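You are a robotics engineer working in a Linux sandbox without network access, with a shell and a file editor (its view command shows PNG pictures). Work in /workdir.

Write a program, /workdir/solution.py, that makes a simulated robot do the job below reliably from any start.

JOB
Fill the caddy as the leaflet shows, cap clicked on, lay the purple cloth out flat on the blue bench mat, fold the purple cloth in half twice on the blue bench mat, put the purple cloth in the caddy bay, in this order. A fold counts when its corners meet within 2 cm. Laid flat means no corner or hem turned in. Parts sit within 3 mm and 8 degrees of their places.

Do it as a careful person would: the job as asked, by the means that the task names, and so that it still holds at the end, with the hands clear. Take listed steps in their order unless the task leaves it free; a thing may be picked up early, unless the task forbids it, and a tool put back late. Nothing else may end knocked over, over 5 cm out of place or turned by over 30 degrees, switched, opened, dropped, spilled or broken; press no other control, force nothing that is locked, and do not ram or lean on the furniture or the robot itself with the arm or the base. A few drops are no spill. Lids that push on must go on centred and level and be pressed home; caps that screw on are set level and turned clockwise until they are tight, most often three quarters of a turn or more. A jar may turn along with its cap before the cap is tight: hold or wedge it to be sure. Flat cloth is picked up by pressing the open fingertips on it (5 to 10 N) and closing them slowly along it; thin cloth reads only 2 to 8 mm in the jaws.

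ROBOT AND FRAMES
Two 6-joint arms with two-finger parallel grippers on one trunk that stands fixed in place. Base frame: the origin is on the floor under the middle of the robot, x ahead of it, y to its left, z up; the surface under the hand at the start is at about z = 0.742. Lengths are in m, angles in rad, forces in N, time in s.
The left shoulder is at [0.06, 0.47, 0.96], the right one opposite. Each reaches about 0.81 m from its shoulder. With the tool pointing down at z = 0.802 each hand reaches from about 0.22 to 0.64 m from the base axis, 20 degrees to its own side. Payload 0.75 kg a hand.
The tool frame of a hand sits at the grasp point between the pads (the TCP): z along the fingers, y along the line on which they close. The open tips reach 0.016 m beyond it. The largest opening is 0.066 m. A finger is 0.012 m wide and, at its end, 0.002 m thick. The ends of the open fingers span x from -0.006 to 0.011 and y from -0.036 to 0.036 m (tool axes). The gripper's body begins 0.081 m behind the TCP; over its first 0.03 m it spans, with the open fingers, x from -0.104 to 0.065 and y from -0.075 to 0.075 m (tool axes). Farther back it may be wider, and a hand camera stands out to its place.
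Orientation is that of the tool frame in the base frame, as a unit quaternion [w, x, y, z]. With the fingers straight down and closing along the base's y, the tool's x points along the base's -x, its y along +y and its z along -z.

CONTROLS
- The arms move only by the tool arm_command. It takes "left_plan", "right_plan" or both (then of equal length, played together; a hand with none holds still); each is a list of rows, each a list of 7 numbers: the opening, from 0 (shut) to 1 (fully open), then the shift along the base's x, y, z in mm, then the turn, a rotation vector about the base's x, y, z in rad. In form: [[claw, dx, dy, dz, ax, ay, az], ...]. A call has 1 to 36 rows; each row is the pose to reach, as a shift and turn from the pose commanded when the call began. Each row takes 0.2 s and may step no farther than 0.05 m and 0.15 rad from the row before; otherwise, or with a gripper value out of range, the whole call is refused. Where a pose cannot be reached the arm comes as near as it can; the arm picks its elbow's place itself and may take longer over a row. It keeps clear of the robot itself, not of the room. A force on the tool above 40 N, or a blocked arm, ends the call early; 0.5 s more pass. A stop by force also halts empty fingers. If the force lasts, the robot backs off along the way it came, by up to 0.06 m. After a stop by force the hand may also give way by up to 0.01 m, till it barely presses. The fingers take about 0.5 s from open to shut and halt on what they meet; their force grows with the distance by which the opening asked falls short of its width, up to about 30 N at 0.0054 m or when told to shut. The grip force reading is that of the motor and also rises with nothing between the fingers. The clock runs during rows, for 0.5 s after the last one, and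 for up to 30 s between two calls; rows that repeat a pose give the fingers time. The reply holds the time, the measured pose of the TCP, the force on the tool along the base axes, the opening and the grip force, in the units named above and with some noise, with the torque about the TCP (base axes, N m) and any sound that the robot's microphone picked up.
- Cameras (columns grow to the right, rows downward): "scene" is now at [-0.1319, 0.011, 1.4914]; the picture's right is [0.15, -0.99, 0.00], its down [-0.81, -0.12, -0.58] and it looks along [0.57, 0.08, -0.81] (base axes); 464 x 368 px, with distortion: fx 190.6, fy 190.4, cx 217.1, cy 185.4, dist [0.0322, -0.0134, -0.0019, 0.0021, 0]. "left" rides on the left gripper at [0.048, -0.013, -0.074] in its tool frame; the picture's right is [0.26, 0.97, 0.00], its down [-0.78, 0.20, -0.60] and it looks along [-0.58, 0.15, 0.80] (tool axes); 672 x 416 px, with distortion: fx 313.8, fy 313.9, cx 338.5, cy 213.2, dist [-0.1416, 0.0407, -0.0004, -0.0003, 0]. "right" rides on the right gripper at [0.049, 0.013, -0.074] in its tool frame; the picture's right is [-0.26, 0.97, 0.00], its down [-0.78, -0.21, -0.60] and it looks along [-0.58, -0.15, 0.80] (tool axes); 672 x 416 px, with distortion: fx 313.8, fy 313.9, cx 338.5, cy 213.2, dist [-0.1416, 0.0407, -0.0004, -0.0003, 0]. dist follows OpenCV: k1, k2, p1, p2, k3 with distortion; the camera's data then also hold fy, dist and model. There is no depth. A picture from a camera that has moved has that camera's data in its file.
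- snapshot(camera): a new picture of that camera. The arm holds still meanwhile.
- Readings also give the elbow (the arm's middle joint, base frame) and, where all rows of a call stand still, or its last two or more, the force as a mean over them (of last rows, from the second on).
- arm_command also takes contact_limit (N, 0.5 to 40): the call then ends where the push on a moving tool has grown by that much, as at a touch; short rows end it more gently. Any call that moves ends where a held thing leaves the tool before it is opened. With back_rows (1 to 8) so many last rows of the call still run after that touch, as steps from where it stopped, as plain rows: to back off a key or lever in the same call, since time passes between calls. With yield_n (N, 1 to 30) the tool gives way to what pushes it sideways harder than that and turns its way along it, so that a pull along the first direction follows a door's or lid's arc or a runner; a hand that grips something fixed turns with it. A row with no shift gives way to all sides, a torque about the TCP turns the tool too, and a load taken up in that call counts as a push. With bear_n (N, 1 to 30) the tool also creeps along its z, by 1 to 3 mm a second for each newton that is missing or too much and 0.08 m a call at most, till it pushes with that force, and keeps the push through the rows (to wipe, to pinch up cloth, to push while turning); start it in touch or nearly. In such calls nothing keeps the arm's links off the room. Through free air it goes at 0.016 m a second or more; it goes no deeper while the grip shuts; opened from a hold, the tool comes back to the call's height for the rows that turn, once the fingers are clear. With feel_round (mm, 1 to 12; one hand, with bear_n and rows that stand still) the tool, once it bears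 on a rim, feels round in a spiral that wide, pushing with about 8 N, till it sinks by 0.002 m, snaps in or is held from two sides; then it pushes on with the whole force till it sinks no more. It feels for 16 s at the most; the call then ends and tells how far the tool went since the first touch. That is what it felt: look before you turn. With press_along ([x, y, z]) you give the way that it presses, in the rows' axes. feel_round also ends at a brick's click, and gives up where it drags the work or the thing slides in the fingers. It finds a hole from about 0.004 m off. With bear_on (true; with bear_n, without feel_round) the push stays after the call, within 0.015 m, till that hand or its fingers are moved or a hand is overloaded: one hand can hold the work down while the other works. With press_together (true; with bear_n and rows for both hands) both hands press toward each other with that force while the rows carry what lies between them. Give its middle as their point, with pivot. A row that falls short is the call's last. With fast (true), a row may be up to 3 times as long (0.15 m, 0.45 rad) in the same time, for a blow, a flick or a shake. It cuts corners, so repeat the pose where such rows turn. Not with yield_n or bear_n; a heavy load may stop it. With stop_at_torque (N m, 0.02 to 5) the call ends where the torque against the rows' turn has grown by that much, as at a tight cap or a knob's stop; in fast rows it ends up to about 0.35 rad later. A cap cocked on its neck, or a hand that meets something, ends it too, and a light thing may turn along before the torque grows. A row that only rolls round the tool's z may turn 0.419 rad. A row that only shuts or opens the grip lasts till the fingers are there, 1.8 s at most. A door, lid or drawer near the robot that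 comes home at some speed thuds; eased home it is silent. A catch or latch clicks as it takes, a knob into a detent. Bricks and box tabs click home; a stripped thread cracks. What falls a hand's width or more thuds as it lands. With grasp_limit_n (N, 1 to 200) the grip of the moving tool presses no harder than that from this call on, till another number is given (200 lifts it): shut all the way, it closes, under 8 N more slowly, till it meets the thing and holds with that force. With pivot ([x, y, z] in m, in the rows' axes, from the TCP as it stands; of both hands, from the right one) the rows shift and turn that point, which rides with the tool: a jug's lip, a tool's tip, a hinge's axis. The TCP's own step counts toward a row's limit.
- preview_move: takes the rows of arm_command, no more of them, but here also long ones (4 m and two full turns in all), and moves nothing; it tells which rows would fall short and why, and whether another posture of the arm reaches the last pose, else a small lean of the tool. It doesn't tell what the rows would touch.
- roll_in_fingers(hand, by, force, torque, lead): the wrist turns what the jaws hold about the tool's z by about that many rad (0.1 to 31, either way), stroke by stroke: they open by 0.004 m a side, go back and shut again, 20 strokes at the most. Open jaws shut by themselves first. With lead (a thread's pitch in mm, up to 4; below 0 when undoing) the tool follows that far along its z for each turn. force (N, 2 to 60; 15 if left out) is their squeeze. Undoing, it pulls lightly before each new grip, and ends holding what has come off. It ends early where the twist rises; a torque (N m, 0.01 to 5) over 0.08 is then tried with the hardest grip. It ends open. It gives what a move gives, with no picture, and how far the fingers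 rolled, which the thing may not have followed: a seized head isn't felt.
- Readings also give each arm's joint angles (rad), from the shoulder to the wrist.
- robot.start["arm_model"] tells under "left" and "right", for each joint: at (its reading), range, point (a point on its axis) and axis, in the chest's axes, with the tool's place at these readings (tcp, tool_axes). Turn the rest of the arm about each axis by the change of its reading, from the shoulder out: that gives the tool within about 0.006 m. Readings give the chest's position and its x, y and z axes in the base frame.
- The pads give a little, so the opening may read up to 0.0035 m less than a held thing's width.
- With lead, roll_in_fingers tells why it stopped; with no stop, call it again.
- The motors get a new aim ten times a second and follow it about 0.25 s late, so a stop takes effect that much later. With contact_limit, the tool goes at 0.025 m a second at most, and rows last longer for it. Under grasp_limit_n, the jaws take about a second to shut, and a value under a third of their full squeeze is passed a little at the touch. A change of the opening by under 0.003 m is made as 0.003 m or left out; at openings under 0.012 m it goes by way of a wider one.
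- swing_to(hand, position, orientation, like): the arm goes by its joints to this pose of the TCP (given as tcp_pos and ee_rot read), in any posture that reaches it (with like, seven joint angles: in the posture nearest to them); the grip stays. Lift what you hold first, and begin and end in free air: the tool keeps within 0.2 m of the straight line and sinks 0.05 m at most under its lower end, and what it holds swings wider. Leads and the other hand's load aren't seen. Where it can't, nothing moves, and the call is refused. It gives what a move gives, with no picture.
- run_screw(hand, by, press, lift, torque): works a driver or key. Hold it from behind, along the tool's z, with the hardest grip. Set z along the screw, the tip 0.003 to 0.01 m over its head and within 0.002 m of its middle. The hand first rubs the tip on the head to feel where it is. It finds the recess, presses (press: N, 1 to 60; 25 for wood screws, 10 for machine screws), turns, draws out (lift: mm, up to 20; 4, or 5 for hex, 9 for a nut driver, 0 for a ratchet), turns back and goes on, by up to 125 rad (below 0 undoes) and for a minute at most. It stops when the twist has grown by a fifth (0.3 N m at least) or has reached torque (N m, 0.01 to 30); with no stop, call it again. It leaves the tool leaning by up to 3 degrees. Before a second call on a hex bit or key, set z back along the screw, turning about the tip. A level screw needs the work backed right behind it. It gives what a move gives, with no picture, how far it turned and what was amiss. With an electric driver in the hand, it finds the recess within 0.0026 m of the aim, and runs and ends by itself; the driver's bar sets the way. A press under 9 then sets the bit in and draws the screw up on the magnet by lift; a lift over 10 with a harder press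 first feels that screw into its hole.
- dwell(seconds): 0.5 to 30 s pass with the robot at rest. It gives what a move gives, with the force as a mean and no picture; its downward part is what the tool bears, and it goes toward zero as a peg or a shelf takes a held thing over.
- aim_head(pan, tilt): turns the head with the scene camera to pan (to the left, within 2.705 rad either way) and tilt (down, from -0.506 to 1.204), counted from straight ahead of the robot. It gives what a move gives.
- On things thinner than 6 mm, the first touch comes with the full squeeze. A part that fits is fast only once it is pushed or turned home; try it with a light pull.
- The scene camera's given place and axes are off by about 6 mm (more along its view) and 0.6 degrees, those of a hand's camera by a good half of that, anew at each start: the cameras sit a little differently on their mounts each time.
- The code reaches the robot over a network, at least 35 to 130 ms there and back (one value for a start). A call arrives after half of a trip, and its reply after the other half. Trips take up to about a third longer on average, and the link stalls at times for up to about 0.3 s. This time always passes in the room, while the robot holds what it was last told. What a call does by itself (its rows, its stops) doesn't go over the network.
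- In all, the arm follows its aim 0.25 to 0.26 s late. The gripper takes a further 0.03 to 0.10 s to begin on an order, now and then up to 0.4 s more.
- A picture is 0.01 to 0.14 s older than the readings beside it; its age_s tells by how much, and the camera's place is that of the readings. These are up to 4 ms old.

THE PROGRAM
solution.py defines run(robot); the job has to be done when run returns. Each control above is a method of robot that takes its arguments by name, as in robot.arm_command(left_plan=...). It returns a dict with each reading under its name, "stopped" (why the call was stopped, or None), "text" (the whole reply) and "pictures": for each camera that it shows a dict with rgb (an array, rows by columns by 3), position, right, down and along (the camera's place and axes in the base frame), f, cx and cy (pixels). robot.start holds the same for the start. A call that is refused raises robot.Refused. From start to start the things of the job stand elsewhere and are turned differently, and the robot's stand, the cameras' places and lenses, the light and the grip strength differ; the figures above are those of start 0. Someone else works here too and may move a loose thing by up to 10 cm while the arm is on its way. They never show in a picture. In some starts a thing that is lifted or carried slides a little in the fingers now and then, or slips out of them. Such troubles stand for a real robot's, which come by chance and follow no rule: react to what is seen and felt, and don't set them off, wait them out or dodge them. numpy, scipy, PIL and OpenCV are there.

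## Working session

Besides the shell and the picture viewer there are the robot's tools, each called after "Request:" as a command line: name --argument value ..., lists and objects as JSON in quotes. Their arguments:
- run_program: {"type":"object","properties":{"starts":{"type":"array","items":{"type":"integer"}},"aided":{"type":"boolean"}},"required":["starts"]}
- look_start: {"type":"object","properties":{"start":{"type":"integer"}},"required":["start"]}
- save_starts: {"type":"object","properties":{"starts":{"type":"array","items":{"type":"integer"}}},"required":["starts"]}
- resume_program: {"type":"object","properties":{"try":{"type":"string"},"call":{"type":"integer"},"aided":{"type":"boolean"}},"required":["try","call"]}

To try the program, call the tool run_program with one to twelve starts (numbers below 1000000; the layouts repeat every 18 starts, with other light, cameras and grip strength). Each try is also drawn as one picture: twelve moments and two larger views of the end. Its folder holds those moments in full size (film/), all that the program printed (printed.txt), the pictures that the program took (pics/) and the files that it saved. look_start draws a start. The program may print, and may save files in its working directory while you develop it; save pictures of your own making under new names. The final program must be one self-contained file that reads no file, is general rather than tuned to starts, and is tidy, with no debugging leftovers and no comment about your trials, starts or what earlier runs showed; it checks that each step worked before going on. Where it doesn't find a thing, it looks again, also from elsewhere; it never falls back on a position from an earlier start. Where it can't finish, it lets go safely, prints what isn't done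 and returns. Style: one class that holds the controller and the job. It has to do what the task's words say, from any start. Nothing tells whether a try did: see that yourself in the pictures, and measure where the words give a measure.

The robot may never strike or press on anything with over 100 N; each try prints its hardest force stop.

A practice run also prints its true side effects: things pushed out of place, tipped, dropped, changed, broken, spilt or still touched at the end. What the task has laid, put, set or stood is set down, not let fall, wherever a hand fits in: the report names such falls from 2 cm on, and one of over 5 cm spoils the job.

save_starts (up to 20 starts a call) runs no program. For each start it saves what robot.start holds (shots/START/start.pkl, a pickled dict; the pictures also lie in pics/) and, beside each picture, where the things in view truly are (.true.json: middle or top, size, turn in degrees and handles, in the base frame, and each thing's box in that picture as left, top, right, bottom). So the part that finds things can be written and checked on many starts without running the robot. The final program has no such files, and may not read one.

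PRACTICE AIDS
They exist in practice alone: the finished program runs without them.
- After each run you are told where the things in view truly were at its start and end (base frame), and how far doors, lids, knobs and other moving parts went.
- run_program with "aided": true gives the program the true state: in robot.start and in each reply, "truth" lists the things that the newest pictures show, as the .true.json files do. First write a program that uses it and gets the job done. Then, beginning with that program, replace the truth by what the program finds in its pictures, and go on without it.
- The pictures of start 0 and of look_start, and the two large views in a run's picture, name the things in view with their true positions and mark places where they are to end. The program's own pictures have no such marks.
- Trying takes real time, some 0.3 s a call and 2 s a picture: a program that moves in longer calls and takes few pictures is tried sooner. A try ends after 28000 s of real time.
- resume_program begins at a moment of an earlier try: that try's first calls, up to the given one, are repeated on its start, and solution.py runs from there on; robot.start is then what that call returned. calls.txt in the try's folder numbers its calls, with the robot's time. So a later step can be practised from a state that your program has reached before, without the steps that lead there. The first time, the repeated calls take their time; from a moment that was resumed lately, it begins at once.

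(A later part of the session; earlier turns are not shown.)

View /workdir/pics/a.png

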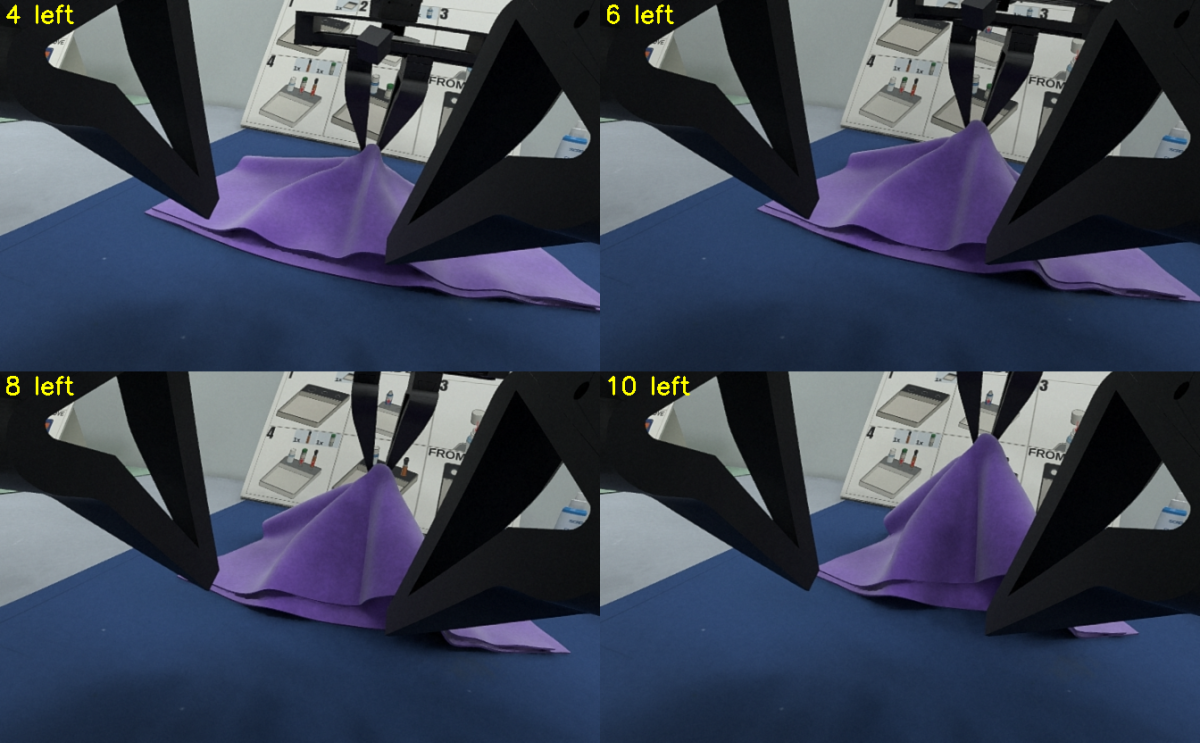

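```bash
cd /workdir; ls; wc -l src/*.py dev/*.py dev/*.sh; ls runs | tail -8
```

```text
__pycache__
dev
log.txt
pics
runs
shots
solution.py
src
start0
   231 src/10_geom.py
   264 src/20_vision.py
    58 src/30_cloth_vision.py
   314 src/40_robot.py
   181 src/50_parts.py
   126 src/60_cloth.py
    58 dev/ba1.py
    41 dev/ba2.py
    66 dev/base.py
    29 dev/c1.py
    17 dev/c2.py
    18 dev/c3.py
    27 dev/c4.py
    21 dev/cal1.py
    20 dev/cal2.py
    72 dev/cal3.py
    76 dev/cal4.py
    26 dev/cal5.py
    14 dev/cal6.py
   144 dev/cl.py
    22 dev/col1.py
    31 dev/e1.py
    11 dev/e10.py
    16 dev/e11.py
     6 dev/e12.py
     7 dev/e13.py
     5 dev/e14.py
     5 dev/e15.py
    19 dev/e16.py
    11 dev/e17.py
    24 dev/e2.py
    23 dev/e3.py
    48 dev/e4.py
     6 dev/e5.py
    10 dev/e6.py
    32 dev/e7.py
    21 dev/e8.py
    41 dev/e9.py
    20 dev/fr1.py
    27 dev/id1.py
    10 dev/id2.py
    29 dev/kin.py
    10 dev/lay.py
    22 dev/off.py
    68 dev/rec.py
    10 dev/t1.py
    19 dev/t2.py
    13 dev/t3.py
    22 dev/t4.py
    28 dev/t5.py
    17 dev/t6.py
    18 dev/t7.py
    10 dev/t8.py
     7 dev/v2.py
    13 dev/v3.py
    35 dev/view.py
     3 dev/lg.sh
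     2 dev/mk.sh
     4 dev/sh.sh
  2528 total
033_start1
034_start1
035_start1
036_start1
037_start1
038_start1
039_start1
040_start1
```

```bash
cd /workdir; cat src/10_geom.py src/40_robot.py
```

```text
"""Fill the cleaning caddy, then spread the purple cloth, fold it twice and stow it."""
from itertools import product
from types import SimpleNamespace

import cv2
import numpy as np
from scipy.ndimage import gaussian_filter1d, maximum_filter1d
from scipy.spatial import cKDTree
from scipy.spatial.transform import Rotation

SIDES = ("left", "right")
UP = np.array([0.0, 0.0, 1.0])

# The bench and its things (m). The caddy's x axis points from its bay to its sockets.
BENCH = 0.742
MAT_HALF = np.array([0.29, 0.34])
CADDY_HALF = np.array([0.135, 0.100])
RIM_HEIGHT, DIVIDER_HEIGHT, FOAM_HEIGHT, FLOOR_HEIGHT = 0.030, 0.029, 0.0278, 0.004
FOAM_NEAR, FOAM_FAR, FOAM_SIDE = 0.0674, 0.1325, 0.0975
SOCKETS = {"bottle": (0.1001, 0.060, 0.0157), "tube": (0.1001, 0.0, 0.0117), "brush": (0.1001, -0.060, 0.0087)}
PROFILES = {  # From the foot up: radius and height in mm, and the colour of the surface that begins there.
    "bottle": [(15, 0, "azure"), (15, 27.6, "light"), (15.4, 27.7, "light"), (15.4, 66, "azure"), (15, 66.1, "azure"),
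               (15, 70.2, "azure"), (9.6, 74.4, "light"), (9.6, 86.5, "light"), (6, 86.8, "light"), (6, 98, "light")],
    "tube": [(11, 0, "light"), (11, 31.5, "light"), (11.4, 31.6, "light"), (11.4, 62.2, "light"), (11, 62.3, "light"),
             (11, 71.9, "green"), (12, 72, "green"), (12, 84, "green")],
    "brush": [(8, 0, "orange"), (8, 60, "orange"), (6.4, 65.8, "light"), (6.1, 76, "dark"), (9, 95.6, "dark"),
              (7, 103, "dark")],
    "cap": [(12.5, 0, "light"), (12.5, 28, "light")],
}
GRIP_HEIGHTS = {"bottle": 0.058, "tube": 0.060, "brush": 0.056, "cap": 0.023}
CAP_SEAT, STAND_OFF = 0.073, 0.075
LEAFLET_HALF, LEAFLET_TOP, LEAFLET_FOOT = 0.21, np.array([0.134, 0.0, 0.265]), 0.193
CLOTH, STITCH, PINCH = 0.30, 0.002, 0.048

# The robot.
JOINTS = [0, 1, 3, 4, 5, 6]
UPPER_ARM, FOREARM, HAND, ELBOW_CRANK = 0.3058, 0.300, 0.1996, 0.1955
EASY_RANGE = np.array([(-2.6, -1.5, 0.65, -2.2, 0.22, -2.85), (2.6, 1.15, 3.0, 2.2, 2.1, 2.85)])
DEAD_BAND = np.array([0.005, 0.013, 0.005, 0.002, 0.002, 0.003])
TRUNK_FRONT, TRUNK_TOP = 0.158, 0.865
OPENING, TIP = 0.066, np.array([0.003, 0.0, 0.016])
FINGER_EDGE = np.array([[13.1, 11.8, -8.0], [8.3, 0.5, 16.8], [-1.6, 0.1, 15.6], [-17.7, 4.4, -30.0]]) / 1000
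FINGER_BULK = np.array([[8.3, 2.5, 16.8], [8.3, 0, 16.8], [-1.6, 0, 15.6], [-1.6, 2.5, 15.6], [-25, 6, -50],
                        [16, 5, -50], [15, 19, -21], [15, 40, -30], [15, 50, -48], [-22, 50, -48]]) / 1000
ARM_ERRORS = np.r_[0.025, 0.02, 0.025, 0.06, 0.04, 0.06, 0.04, 0.05, 0.04, [0.0015] * 3, [0.004] * 3]
POSE_NOISE = np.r_[[0.0012] * 3, [0.004] * 3]


class Trouble(Exception):
    """A step could not be done."""


# ---------------------------------------------------------------- geometry

def unit(vectors):
    vectors = np.asarray(vectors, float)
    return vectors / np.maximum(np.linalg.norm(vectors, axis=-1, keepdims=True), 1e-12)


def cross(first, second):
    """The cross product of level vectors."""
    return first[..., 0] * second[..., 1] - first[..., 1] * second[..., 0]


def heading_of(vector):
    return np.arctan2(vector[1], vector[0])


def bearing(angles):
    """Level unit vectors at these headings."""
    angles = np.asarray(angles, float)
    return np.stack([np.cos(angles), np.sin(angles), 0 * angles], -1)


def turn(vector):
    """The rotation matrix of a rotation vector."""
    return cv2.Rodrigues(np.array(vector, float))[0]


def frame(position=(0, 0, 0), axes=np.eye(3)):
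    pose = np.eye(4)
    pose[:3, :3], pose[:3, 3] = axes, position
    return pose


def flat_frame(place):
    """The frame of a thing that stands on the bench at (x, y, yaw)."""
    return frame((place[0], place[1], BENCH), turn(UP * place[2]))


def carry(pose, points):
    return np.asarray(points, float) @ pose[:3, :3].T + pose[:3, 3]


def nudge(pose, change):
    """Shift a pose, and turn it about its own origin, both along the base's axes."""
    return frame(pose[:3, 3] + change[:3], turn(change[3:]) @ pose[:3, :3])


def shifted(pose, shift):
    return frame(pose[:3, 3] + shift, pose[:3, :3])


def difference(start, end):
    """The change that nudges one pose to another."""
    return np.r_[end[:3, 3] - start[:3, 3], Rotation.from_matrix(end[:3, :3] @ start[:3, :3].T).as_rotvec()]


def tool_pose(position, heading=0.0, lean=0.0, roll=0.0):
    """Fingers down and leaning out towards a heading, then rolled about their own axis."""
    return frame(position, turn(UP * heading) @ turn((0, -lean, 0)) @ turn(UP * roll) @ np.diag([-1.0, 1.0, -1.0]))


def slopes(function, at, step=1e-5):
    """A function's value, and its derivatives along the last axis."""
    value = function(at)
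    return value, np.stack([(function(at + step * axis) - value) / step for axis in np.eye(len(at))], -1)


def chain(arm, angles):
    """The tool's pose and the arm's Jacobian at these joint angles."""
    pose, points, axes = np.eye(4), [], []
    for point, axis, angle in zip(arm.points, arm.axes, angles - arm.home):
        points.append(carry(pose, point))
        axes.append(pose[:3, :3] @ axis)
        swing = turn(axis * angle)
        pose = pose @ frame(point - swing @ point, swing)
    pose = pose @ arm.home_pose
    return pose, np.vstack([np.cross(axes, pose[:3, 3] - np.array(points)).T, np.transpose(axes)])


def bent_chain(arm, angles, errors):
    """The tool's pose with the joints' offsets, their sag under the arm's weight and the hand's own offset."""
    true_angles = angles + errors[:6]
    true_angles[[1, 2, 4]] -= errors[6:9] * chain(arm, angles)[1][2, [1, 2, 4]]
    pose, jacobian = chain(arm, true_angles)
    return pose @ nudge(np.eye(4), errors[9:]), jacobian


def joint_angles(arm, pose, guess, errors=np.zeros(15)):
    """The angles that bring the tool nearest to a pose, and by how much they miss it."""
    angles = np.array(guess, float)
    for _ in range(40):
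        reached, jacobian = bent_chain(arm, angles, errors)
        miss = difference(reached, pose)
        if np.abs(miss).max() < 2e-5:
            break
        step = np.linalg.solve(jacobian.T @ jacobian + 1e-4 * np.eye(6), jacobian.T @ miss)
        angles = np.clip(angles + step * min(1.0, 0.3 / max(np.abs(step).max(), 1e-9)), *arm.limits.T)
    return angles, np.linalg.norm(miss[:3]) + 0.1 * np.linalg.norm(miss[3:])


def posture(arm, pose):
    """The joint angles of a pose, with the elbow up and the wrist bent down."""
    x, y, z = pose[:3, 3] - HAND * pose[:3, 2] - arm.points[1]
    bend = np.arccos(np.clip((x * x + y * y + z * z - UPPER_ARM ** 2 - FOREARM ** 2) / (2 * UPPER_ARM * FOREARM), -1, 1))
    upper = np.arctan2(np.hypot(x, y), z) - np.arctan2(FOREARM * np.sin(bend), UPPER_ARM + FOREARM * np.cos(bend))
    wrist = (turn(UP * np.arctan2(y, x)) @ turn((0, upper + bend, 0))).T @ pose[:3, :3]
    mirror = np.sign(arm.axes[0, 2])
    return np.array([mirror * np.arctan2(y, x), upper - ELBOW_CRANK, bend + ELBOW_CRANK,
                     mirror * np.arctan2(wrist[1, 2], wrist[0, 2]), np.arccos(np.clip(wrist[2, 2], -1, 1)),
                     mirror * np.arctan2(wrist[2, 1], -wrist[2, 0])])


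def lattice(corner, *sides, spacing=0.01):
    """Points that fill a line, a parallelogram or a block, from one corner and the sides that meet there."""
    points = np.array([corner], float)
    for side in np.array(sides, float):
        steps = np.linspace(0, 1, int(np.linalg.norm(side) / spacing) + 2)
        points = (points[:, None] + steps[:, None] * side).reshape(-1, 3)
    return points


def hand_points(gap):
    """Points on the fingers, the gripper's body and its camera, in the tool's frame."""
    pieces = [lattice((-0.104, -0.078, z), (0.169, 0, 0), (0, 0.156, 0), spacing=0.014) for z in (-0.081, -0.11)]
    pieces.append(lattice((0.03, -0.035, -0.08), (0.04, 0, 0), (0, 0.07, 0), (0, 0, 0.015), spacing=0.016))
    for share in np.linspace(0, 1, 11):
        section = lattice((-0.004 - 0.026 * share, gap / 2, 0.016 - 0.097 * share), (0.013 + 0.035 * share, 0, 0),
                          (0, 0.003 + 0.04 * share, 0), spacing=0.014)
        pieces += [section, section * (1, -1, 1)]
    return np.vstack(pieces)


def leaflet_points():
    """Points on the leaflet's easel, in the frame of its lower front edge."""
    corner, across = np.array([0, -LEAFLET_HALF, 0]), np.array([0, 2 * LEAFLET_HALF, 0])
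    back = LEAFLET_TOP - (LEAFLET_FOOT, 0, 0)
    ends = [lattice(corner + end + share * LEAFLET_TOP, ((1 - share) * LEAFLET_FOOT, 0, 0))
            for end in (0, across) for share in np.linspace(0, 1, 27)]
    return np.vstack([lattice(corner, across, LEAFLET_TOP), lattice(corner + (LEAFLET_FOOT, 0, 0), across, back), *ends])


def caddy_points():
    """Points on the caddy's rim and its foam block."""
    rim = [lattice((*start, RIM_HEIGHT), (*(end - start), 0), spacing=0.006)
           for start, end, _ in rectangle_sides(-CADDY_HALF, CADDY_HALF)]
    foam = lattice((FOAM_NEAR - 0.003, -FOAM_SIDE, DIVIDER_HEIGHT), (FOAM_FAR - FOAM_NEAR, 0, 0), (0, 2 * FOAM_SIDE, 0))
    return np.vstack([*rim, foam])


def profile_of(name):
    """A part's radii, heights and colours."""
    radii, heights, colours = zip(*PROFILES[name])
    return np.array(radii) / 1000, np.array(heights) / 1000, colours


def part_points(name):
    """Points on a part's surface."""
    radii, heights, _ = profile_of(name)
    levels = np.r_[heights, np.arange(0, heights[-1], 0.008)]
    rings = np.interp(levels, heights, radii)[:, None, None] * bearing(np.arange(12) * np.pi / 6)
    return (rings + levels[:, None, None] * UP).reshape(-1, 3)


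def rectangle_sides(low, high):
    """A rectangle's sides, anticlockwise, with their outward normals."""
    corners = np.array([high, (low[0], high[1]), low, (high[0], low[1])])
    return zip(corners, np.roll(corners, -1, 0), np.array([(0, 1), (-1, 0), (0, -1), (1, 0)]))


def tip_pose(point, heading=0.0, lean=0.0, roll=0.0):
    """The tool's pose with the fingertips at a point."""
    return tool_pose(point, heading, lean, roll) @ frame(-TIP)


def touch_pose(touch, point=None, heading=None, lean=None):
    """The tool's pose for a touch, or for the same hold at another point, heading or lean."""
    point, heading, lean = (touch.point if point is None else point, touch.heading if heading is None else heading,
                            touch.lean if lean is None else lean)
    return tip_pose(point, heading, lean, touch.flip * np.pi)

class CaddyJob:
    """The controller of both arms, and the job."""

    # ------------------------------------------------------------ state and readings

    def __init__(self, robot):
        self.robot = robot
        self.reading = robot.start
        self.arms = {side: self.make_arm(side) for side in SIDES}
        self.slots = {"left": slice(0, 15), "right": slice(15, 30), "mat": slice(30, 33), "caddy": slice(33, 36)}
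        self.belief = np.zeros(36)
        self.doubt = None
        self.leaflet = None
        self.parts, self.seated = {}, []
        self.held = None

    def make_arm(self, side):
        start = self.robot.start
        model, chest = start["arm_model"][side], np.array(start["chest position"])
        arm = SimpleNamespace(
            home=np.array(model["at"])[JOINTS], points=np.array(model["point"])[JOINTS] + chest,
            axes=unit(np.array(model["axis"])[JOINTS]), limits=np.array(model["range"])[JOINTS],
            home_pose=frame(model["tcp"] + chest, Rotation.from_matrix(np.transpose(model["tool_axes"])).as_matrix()),
            grip=1.0, first_picture=start["pictures"][side])
        arm.angles, arm.command = arm.home.copy(), arm.home.copy()
        arm.given_mount = arm.mount = np.linalg.inv(arm.home_pose) @ self.camera_pose(start["pictures"][side])
        return arm

    @staticmethod
    def camera_pose(picture):
        axes = np.c_[picture["right"], picture["down"], picture["along"]]
        return frame(picture["position"], Rotation.from_matrix(axes).as_matrix())

    def take_reading(self, reply):
        self.reading = reply
        for side, arm in self.arms.items():
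            angles = np.array(reply[side + "_joint angles"])[JOINTS]
            pose, jacobian = chain(arm, angles)
            arm.angles = angles + np.linalg.pinv(jacobian[:3]) @ (reply[side + "_tcp_pos"] - pose[:3, 3])

    def tool(self, side):
        """Where the tool truly is."""
        return bent_chain(self.arms[side], self.arms[side].angles, self.belief[self.slots[side]])[0]

    def gap(self, side):
        return self.reading[side + "_finger_gap"]

    def landmark(self, name):
        return flat_frame(self.belief[self.slots[name]])

    # ------------------------------------------------------------ motion

    def angles_for(self, side, pose, guess=None):
        arm = self.arms[side]
        return joint_angles(arm, pose, arm.angles if guess is None else guess, self.belief[self.slots[side]])

    def send(self, commands, grips=None, **options):
        """Play joint commands as rows; False if the arm stopped or fell short."""
        rows = {side: np.array([self.arms[side].command, *path]) for side, path in commands.items()}
        strides = np.max([[np.linalg.norm(difference(*(chain(self.arms[side], end)[0] for end in ends)).reshape(2, 3),
                                          axis=1) / (0.046, 0.135) for ends in zip(path, path[1:])]
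                          for side, path in rows.items()], (0, 2))
        times = np.concatenate([np.linspace(row, row + 1, int(stride) + 2)[1:] for row, stride in enumerate(strides)])
        for first in range(0, len(times), 36):
            plans = {}
            for side, path in rows.items():
                arm, plan = self.arms[side], plans.setdefault(side + "_plan", [])
                origin = chain(arm, arm.command)[0]
                openings = np.broadcast_to((grips or {}).get(side, arm.grip), len(strides))
                for time in times[first:first + 36]:
                    arm.command = np.array([np.interp(time, range(len(path)), joint) for joint in path.T])
                    arm.grip = float(openings[int(np.ceil(time)) - 1])
                    change = difference(origin, chain(arm, arm.command)[0])
                    plan.append([arm.grip, *(change[:3] * 1000).tolist(), *change[3:].tolist()])
            self.take_reading(self.robot.arm_command(**plans, **options))
            if self.reading["stopped"] or "short" in self.reading["text"]:
                for side in commands:
                    self.arms[side].command = self.arms[side].angles.copy()
                return False
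        return True

    def move(self, paths, step=0.04, grips=None, free=True, **options):
        """Take the tools through true poses, leading each joint by its friction's dead band."""
        paths = {side: [self.tool(side), *path] for side, path in paths.items()}
        changes = {side: np.array([difference(*ends) for ends in zip(path, path[1:])]) for side, path in paths.items()}
        lengths = np.max([np.linalg.norm(change.reshape(-1, 2, 3), axis=2) / (step, 0.12)
                          for change in changes.values()], (0, 2))
        times = np.concatenate([np.linspace(leg, leg + 1, int(length) + 2)[1:] for leg, length in enumerate(lengths)])
        last = times[-1] - (times[-2] if len(times) > 1 else 0.0)
        times = np.r_[times[:-1], times[-1] - last * np.array([0.4, 0.12, 0.0])]
        commands, leads = {}, {}
        for side, path in paths.items():
            arm, commands[side] = self.arms[side], []
            angles = anchor = arm.angles
            lead = np.clip(arm.command - angles, -DEAD_BAND, DEAD_BAND)
            for time in times:
                leg = int(np.ceil(time)) - 1
                angles = self.angles_for(side, nudge(path[leg], changes[side][leg] * (time - leg)), angles)[0]
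                moved = np.abs(angles - anchor) > 0.001
                lead, anchor = np.where(moved, np.sign(angles - anchor) * DEAD_BAND, lead), np.where(moved, angles, anchor)
                commands[side].append(angles + lead)
            leads[side] = lead
        done = self.send(commands, grips, **options)
        for side in paths if done and free else ():
            self.arms[side].command = self.arms[side].angles + leads[side]
        return done

    def go(self, side, *poses, grip=None, **options):
        return self.move({side: poses}, grips=None if grip is None else {side: grip}, **options)

    def set_grip(self, side, grip, **options):
        return self.send({side: [self.arms[side].command]}, {side: grip}, **options)

    def trim(self, side, point, goal):
        """Bring a point that rides with the tool over a goal, by the waist and the wrist, whose friction is least."""
        arm, joints = self.arms[side], [0, 4]
        for _ in range(5):
            spot, rates = slopes(lambda angles: carry(bent_chain(arm, angles, self.belief[self.slots[side]])[0], point),
                                 arm.angles)
            if np.linalg.norm((goal - spot)[:2]) < 0.0004:
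                break
            change = np.linalg.solve(rates[:2, joints], (goal - spot)[:2])
            command, before = arm.command.copy(), arm.angles
            slack = (command - before)[joints] * np.sign(change)
            command[joints] += change + np.sign(change) * np.maximum(0.6 * DEAD_BAND[joints] - slack, 0) * (np.abs(change) > 0.0007)
            self.send({side: [command]})
            moved = np.abs(arm.angles - before) > 0.0006
            arm.command = np.where(moved, arm.angles + np.sign(arm.angles - before) * DEAD_BAND, arm.command)
            print('      trim',((goal-spot)[:2]*1000).round(1),(change*1000).round(1),((arm.angles-before)*1000).round(1))

    def obstacles(self, *skipped):
        """The things on the bench, as a tree of points."""
        points = [carry(self.leaflet, leaflet_points())]
        points += [] if "caddy" in skipped else [carry(self.landmark("caddy"), caddy_points())]
        points += [carry(pose, part_points(name)) for name, pose in self.parts.items() if name not in skipped]
        return cKDTree(np.vstack(points))

    @staticmethod
    def clearance(obstacles, points, poses, spacing=0.012):
        """How near points that ride with the tool come to the obstacles on the way through these poses."""
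        way = [poses[0]]
        for start, end in zip(poses, poses[1:]):
            change = difference(start, end)
            count = int((np.linalg.norm(change[:3]) + 0.15 * np.linalg.norm(change[3:])) / spacing) + 1
            way += [nudge(start, change * (index + 1) / count) for index in range(count)]
        placed = np.vstack([carry(pose, points) for pose in way])
        from_trunk = np.maximum(placed[:, 0] - TRUNK_FRONT, placed[:, 2] - TRUNK_TOP).min()
        from_bench = placed[:, 2].min() - BENCH + 0.012
        return min(obstacles.query(placed, distance_upper_bound=0.03)[0].min(), from_trunk, from_bench, 0.03)

    def reaches(self, side, *poses):
        """Whether the arm goes through these poses well within its joints' range."""
        angles = np.array([posture(self.arms[side], pose) for pose in poses])
        return bool(np.all((angles > EASY_RANGE[0]) & (angles < EASY_RANGE[1])) and np.all(np.abs(np.diff(angles[:, 5])) < 3))

    def heading(self, side, point):
        """The direction in which an arm points when it reaches for a point."""
        return heading_of(np.asarray(point)[:2] - self.arms[side].points[0][:2])

    def travel(self, side, goal, grip=None):
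        """Go to a pose by the shortest of several ways that keeps the hand and its load clear of the things."""
        start, obstacles = self.tool(side), self.obstacles(*self.held[:1] if self.held else ())
        points = hand_points(max(self.gap(side), (grip or 0) * OPENING))
        if self.held:
            points = np.vstack([points, carry(self.held[1], part_points(self.held[0]))])
        wanted = min(0.025, *(self.clearance(obstacles, points, [end]) - 0.002 for end in (start, goal)))
        best = (-np.inf, None)
        for height, retreat in ((0, 0), (0.88, 0), (0.94, 0), (0.94, 0.06), (1.0, 0.06), (1.0, 0.14), (1.1, 0.14)):
            way = [shifted(end, UP * max(height - end[2, 3], 0) - retreat * bearing(self.heading(side, end[:3, 3])))
                   for end in (start, goal) if height] + [goal]
            room = self.clearance(obstacles, points, [start, *way], 0.02)
            if room > best[0] and all(self.reaches(side, pose) for pose in way[:-1]):
                best = room, way
            if best[0] >= wanted:
                break
        print('    travel',len(best[1]),round(best[0],3),round(wanted,3))
        self.go(side, *self.untwisted(side, best[1]), grip=grip)

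    def untwisted(self, side, way):
        """A way with a pose added wherever the shorter turn would take the wrist past its stop."""
        arm, poses = self.arms[side], [self.tool(side)]
        for pose in way:
            ends = posture(arm, poses[-1]), posture(arm, pose)
            if abs(ends[1][5] - ends[0][5]) > 2:
                poses.append(frame((poses[-1] + pose)[:3, 3] / 2, chain(arm, np.mean(ends, 0))[0][:3, :3]))
            poses.append(pose)
        return poses[1:]

    def park(self, *sides):
        self.move({side: [tool_pose((0.3, 0.5 if side == "left" else -0.55, 1.05))] for side in sides})

    # ------------------------------------------------------------ looking

    def snapshot(self, camera):
        picture = self.robot.snapshot(camera=camera)["pictures"][camera]
        return self.make_view(camera, picture)

    def make_view(self, camera, picture):
        rgb = cv2.GaussianBlur(picture["rgb"].astype(np.float32), (0, 0), 0.7)
        view = SimpleNamespace(camera=camera, rgb=rgb, maps=colour_maps(rgb), pose=self.camera_pose(picture),
                               focal=np.array([picture["f"], picture.get("fy", picture["f"])]),
                               centre=np.array([picture["cx"], picture["cy"]]),
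                               distortion=picture.get("dist", np.zeros(5)), clear=np.ones(rgb.shape[:2], np.float32))
        if camera in SIDES:
            view.angles, view.gap = self.arms[camera].angles, self.gap(camera)
        return view

    def fit_mount(self, side, views):
        """Find how the camera sits on its hand from the outline of the open fingers."""
        arm, edges = self.arms[side], finger_edges(views[0].gap)
        brightest = SimpleNamespace(**vars(views[0]))
        brightest.rgb = np.max([view.rgb for view in views], 0)
        brightest.maps = colour_maps(brightest.rgb)

        def mount(change):
            return arm.given_mount @ nudge(np.eye(4), change)
        fit = fit_edges(brightest, lambda change: outline_pixels(brightest, edges, np.eye(4), mount(change)),
                        edges.colours, np.diag([0.003, 0.003, 0.007, 0.005, 0.005, 0.005]) ** 2, 0.5)
        arm.mount = mount(fit.found)
        return fit

    def register(self, view):
        """Correct a hand picture's pose, and the belief about arm, mat and caddy, by the edges it shows."""
        side, arm = view.camera, self.arms[view.camera]
        view.clear = view.past_fingers = finger_mask(view, arm.mount, view.gap, 4)
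        view.pose = bent_chain(arm, view.angles, self.belief[self.slots[side]])[0] @ arm.mount
        if self.held:
            view.clear = hide(view, carry(self.tool(side) @ self.held[1], part_points(self.held[0])), 8).clear

        def tool_at(errors):
            return bent_chain(arm, view.angles, errors)[0]
        errors = self.belief[self.slots[side]]
        tool = tool_at(errors)
        link = np.zeros((12, 36))
        link[:6, self.slots[side]] = slopes(lambda values: difference(tool, tool_at(values)), errors)[1]
        link[6:, 30:] = np.eye(6)
        spread = link @ self.doubt @ link.T + np.diag(np.r_[POSE_NOISE, np.zeros(6)] ** 2)
        mat = mat_edges()
        caddy = caddy_edges(carry(np.linalg.inv(self.landmark("caddy")) @ tool, arm.mount[:3, 3]))

        def place(change):
            camera, places = nudge(tool, change[:6]) @ arm.mount, self.belief[30:] + change[6:]
            return np.concatenate([outline_pixels(view, mat, flat_frame(places[:3]), camera),
                                   outline_pixels(view, caddy, flat_frame(places[3:]), camera)], 1)
        fit = fit_edges(view, place, np.r_[mat.colours, caddy.colours], spread)
        gain = self.doubt @ link.T @ np.linalg.inv(spread)
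        self.belief = self.belief + gain @ fit.found
        self.doubt = self.doubt - gain @ (spread - fit.spread) @ gain.T
        view.tool = nudge(tool, fit.found[:6])
        view.pose, view.clear = view.tool @ arm.mount, view.past_fingers
        return fit

    def look(self, side):
        view = self.snapshot(side)
        fit = self.register(view)
        print('    look',(fit.found*1000).round(1),int(fit.heed.sum()),fit.in_view.sum())
        return view

    @staticmethod
    def find_landmark(view, name):
        """Where the mat, the caddy or the leaflet stands in the head's picture, and how well it fits there."""
        if name == "mat":
            half, reach, height = MAT_HALF, 12, 0.0
            patches = [(-half, half, {"mat": 3, "light": -1})]
        elif name == "caddy":
            (x, y), reach, height = CADDY_HALF, 40, RIM_HEIGHT
            patches = [((-x, -y), (FOAM_NEAR, y), {"light": 1, "mat": -2}),
                       ((FOAM_NEAR, -y), (x, y), {"dark": 2, "light": -1, "mat": -2}),
                       ((-x - 0.02, -y - 0.02), (x + 0.02, y + 0.02), {"mat": 1})]
        else:
            y, reach, height = LEAFLET_HALF, 28, 0.0
            patches = [((0, -y), (0.1, y), {"light": 1, "mat": -3}), ((-0.04, -y), (0, y), {"mat": 2}),
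                       ((0, -y - 0.04), (0.06, y + 0.04), {"mat": 1})]
        place = best_placement(view, patches, np.radians(np.arange(-reach, reach + 1, 4)), BENCH + height)
        eye = carry(np.linalg.inv(flat_frame(place)), view.pose[:3, 3])
        edges = {"mat": mat_edges(), "caddy": caddy_edges(eye), "leaflet": leaflet_edges()}[name]
        fit = fit_edges(view, lambda change: outline_pixels(view, edges, flat_frame(place + change)),
                        edges.colours, np.diag([0.012, 0.012, 0.03]) ** 2)
        return place + fit.found, fit.heed.mean()

    def forget_errors(self):
        """Doubt the arms and the landmarks as much as before the first hand picture."""
        self.doubt = np.diag(np.r_[ARM_ERRORS, ARM_ERRORS, [0.004, 0.004, 0.015] * 2] ** 2)
        for axis in (30, 31):
            self.doubt[np.ix_([axis, axis + 3], [axis, axis + 3])] += 0.010 ** 2
        self.doubt[30, 30] += 0.008 ** 2

    def survey(self):
        """Find the bench's things and learn how the right arm truly stands."""
        self.park(*SIDES)
        scene = self.snapshot("scene")
        caddy, leaflet = self.find_landmark(scene, "caddy")[0], self.find_landmark(scene, "leaflet")[0]
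        self.leaflet = flat_frame(leaflet)
        bare = hide(hide(scene, carry(self.leaflet, leaflet_points())), carry(flat_frame(caddy), caddy_points()))
        self.belief[30:] = np.r_[self.find_landmark(bare, "mat")[0], caddy]
        views = []
        for pose in self.lookouts():
            self.travel("right", pose)
            views.append(self.snapshot("right"))
        self.fit_mount("right", views)
        for _ in range(2):
            self.forget_errors()
            for view in views:
                self.register(view)
        self.leaflet = self.landmark("caddy") @ np.linalg.inv(flat_frame(caddy)) @ self.leaflet
        self.find_parts(views, PROFILES)

    def lookouts(self):
        """Poses from which the right hand sees the caddy and the mat around it."""
        x, y = self.belief[33:35]
        return [tool_pose((x + ahead, y + aside, height), heading, lean) for ahead, aside, height, heading, lean in
                ((-0.02, -0.10, 1.0, 0.7, 0.05), (0.06, -0.07, 1.0, 0.0, 0.45), (0.0, 0.03, 0.96, -0.4, -0.1),
                 (0.03, 0.13, 1.0, 0.2, 0.4), (0.0, 0.18, 1.0, 0.6, 0.05))]
```

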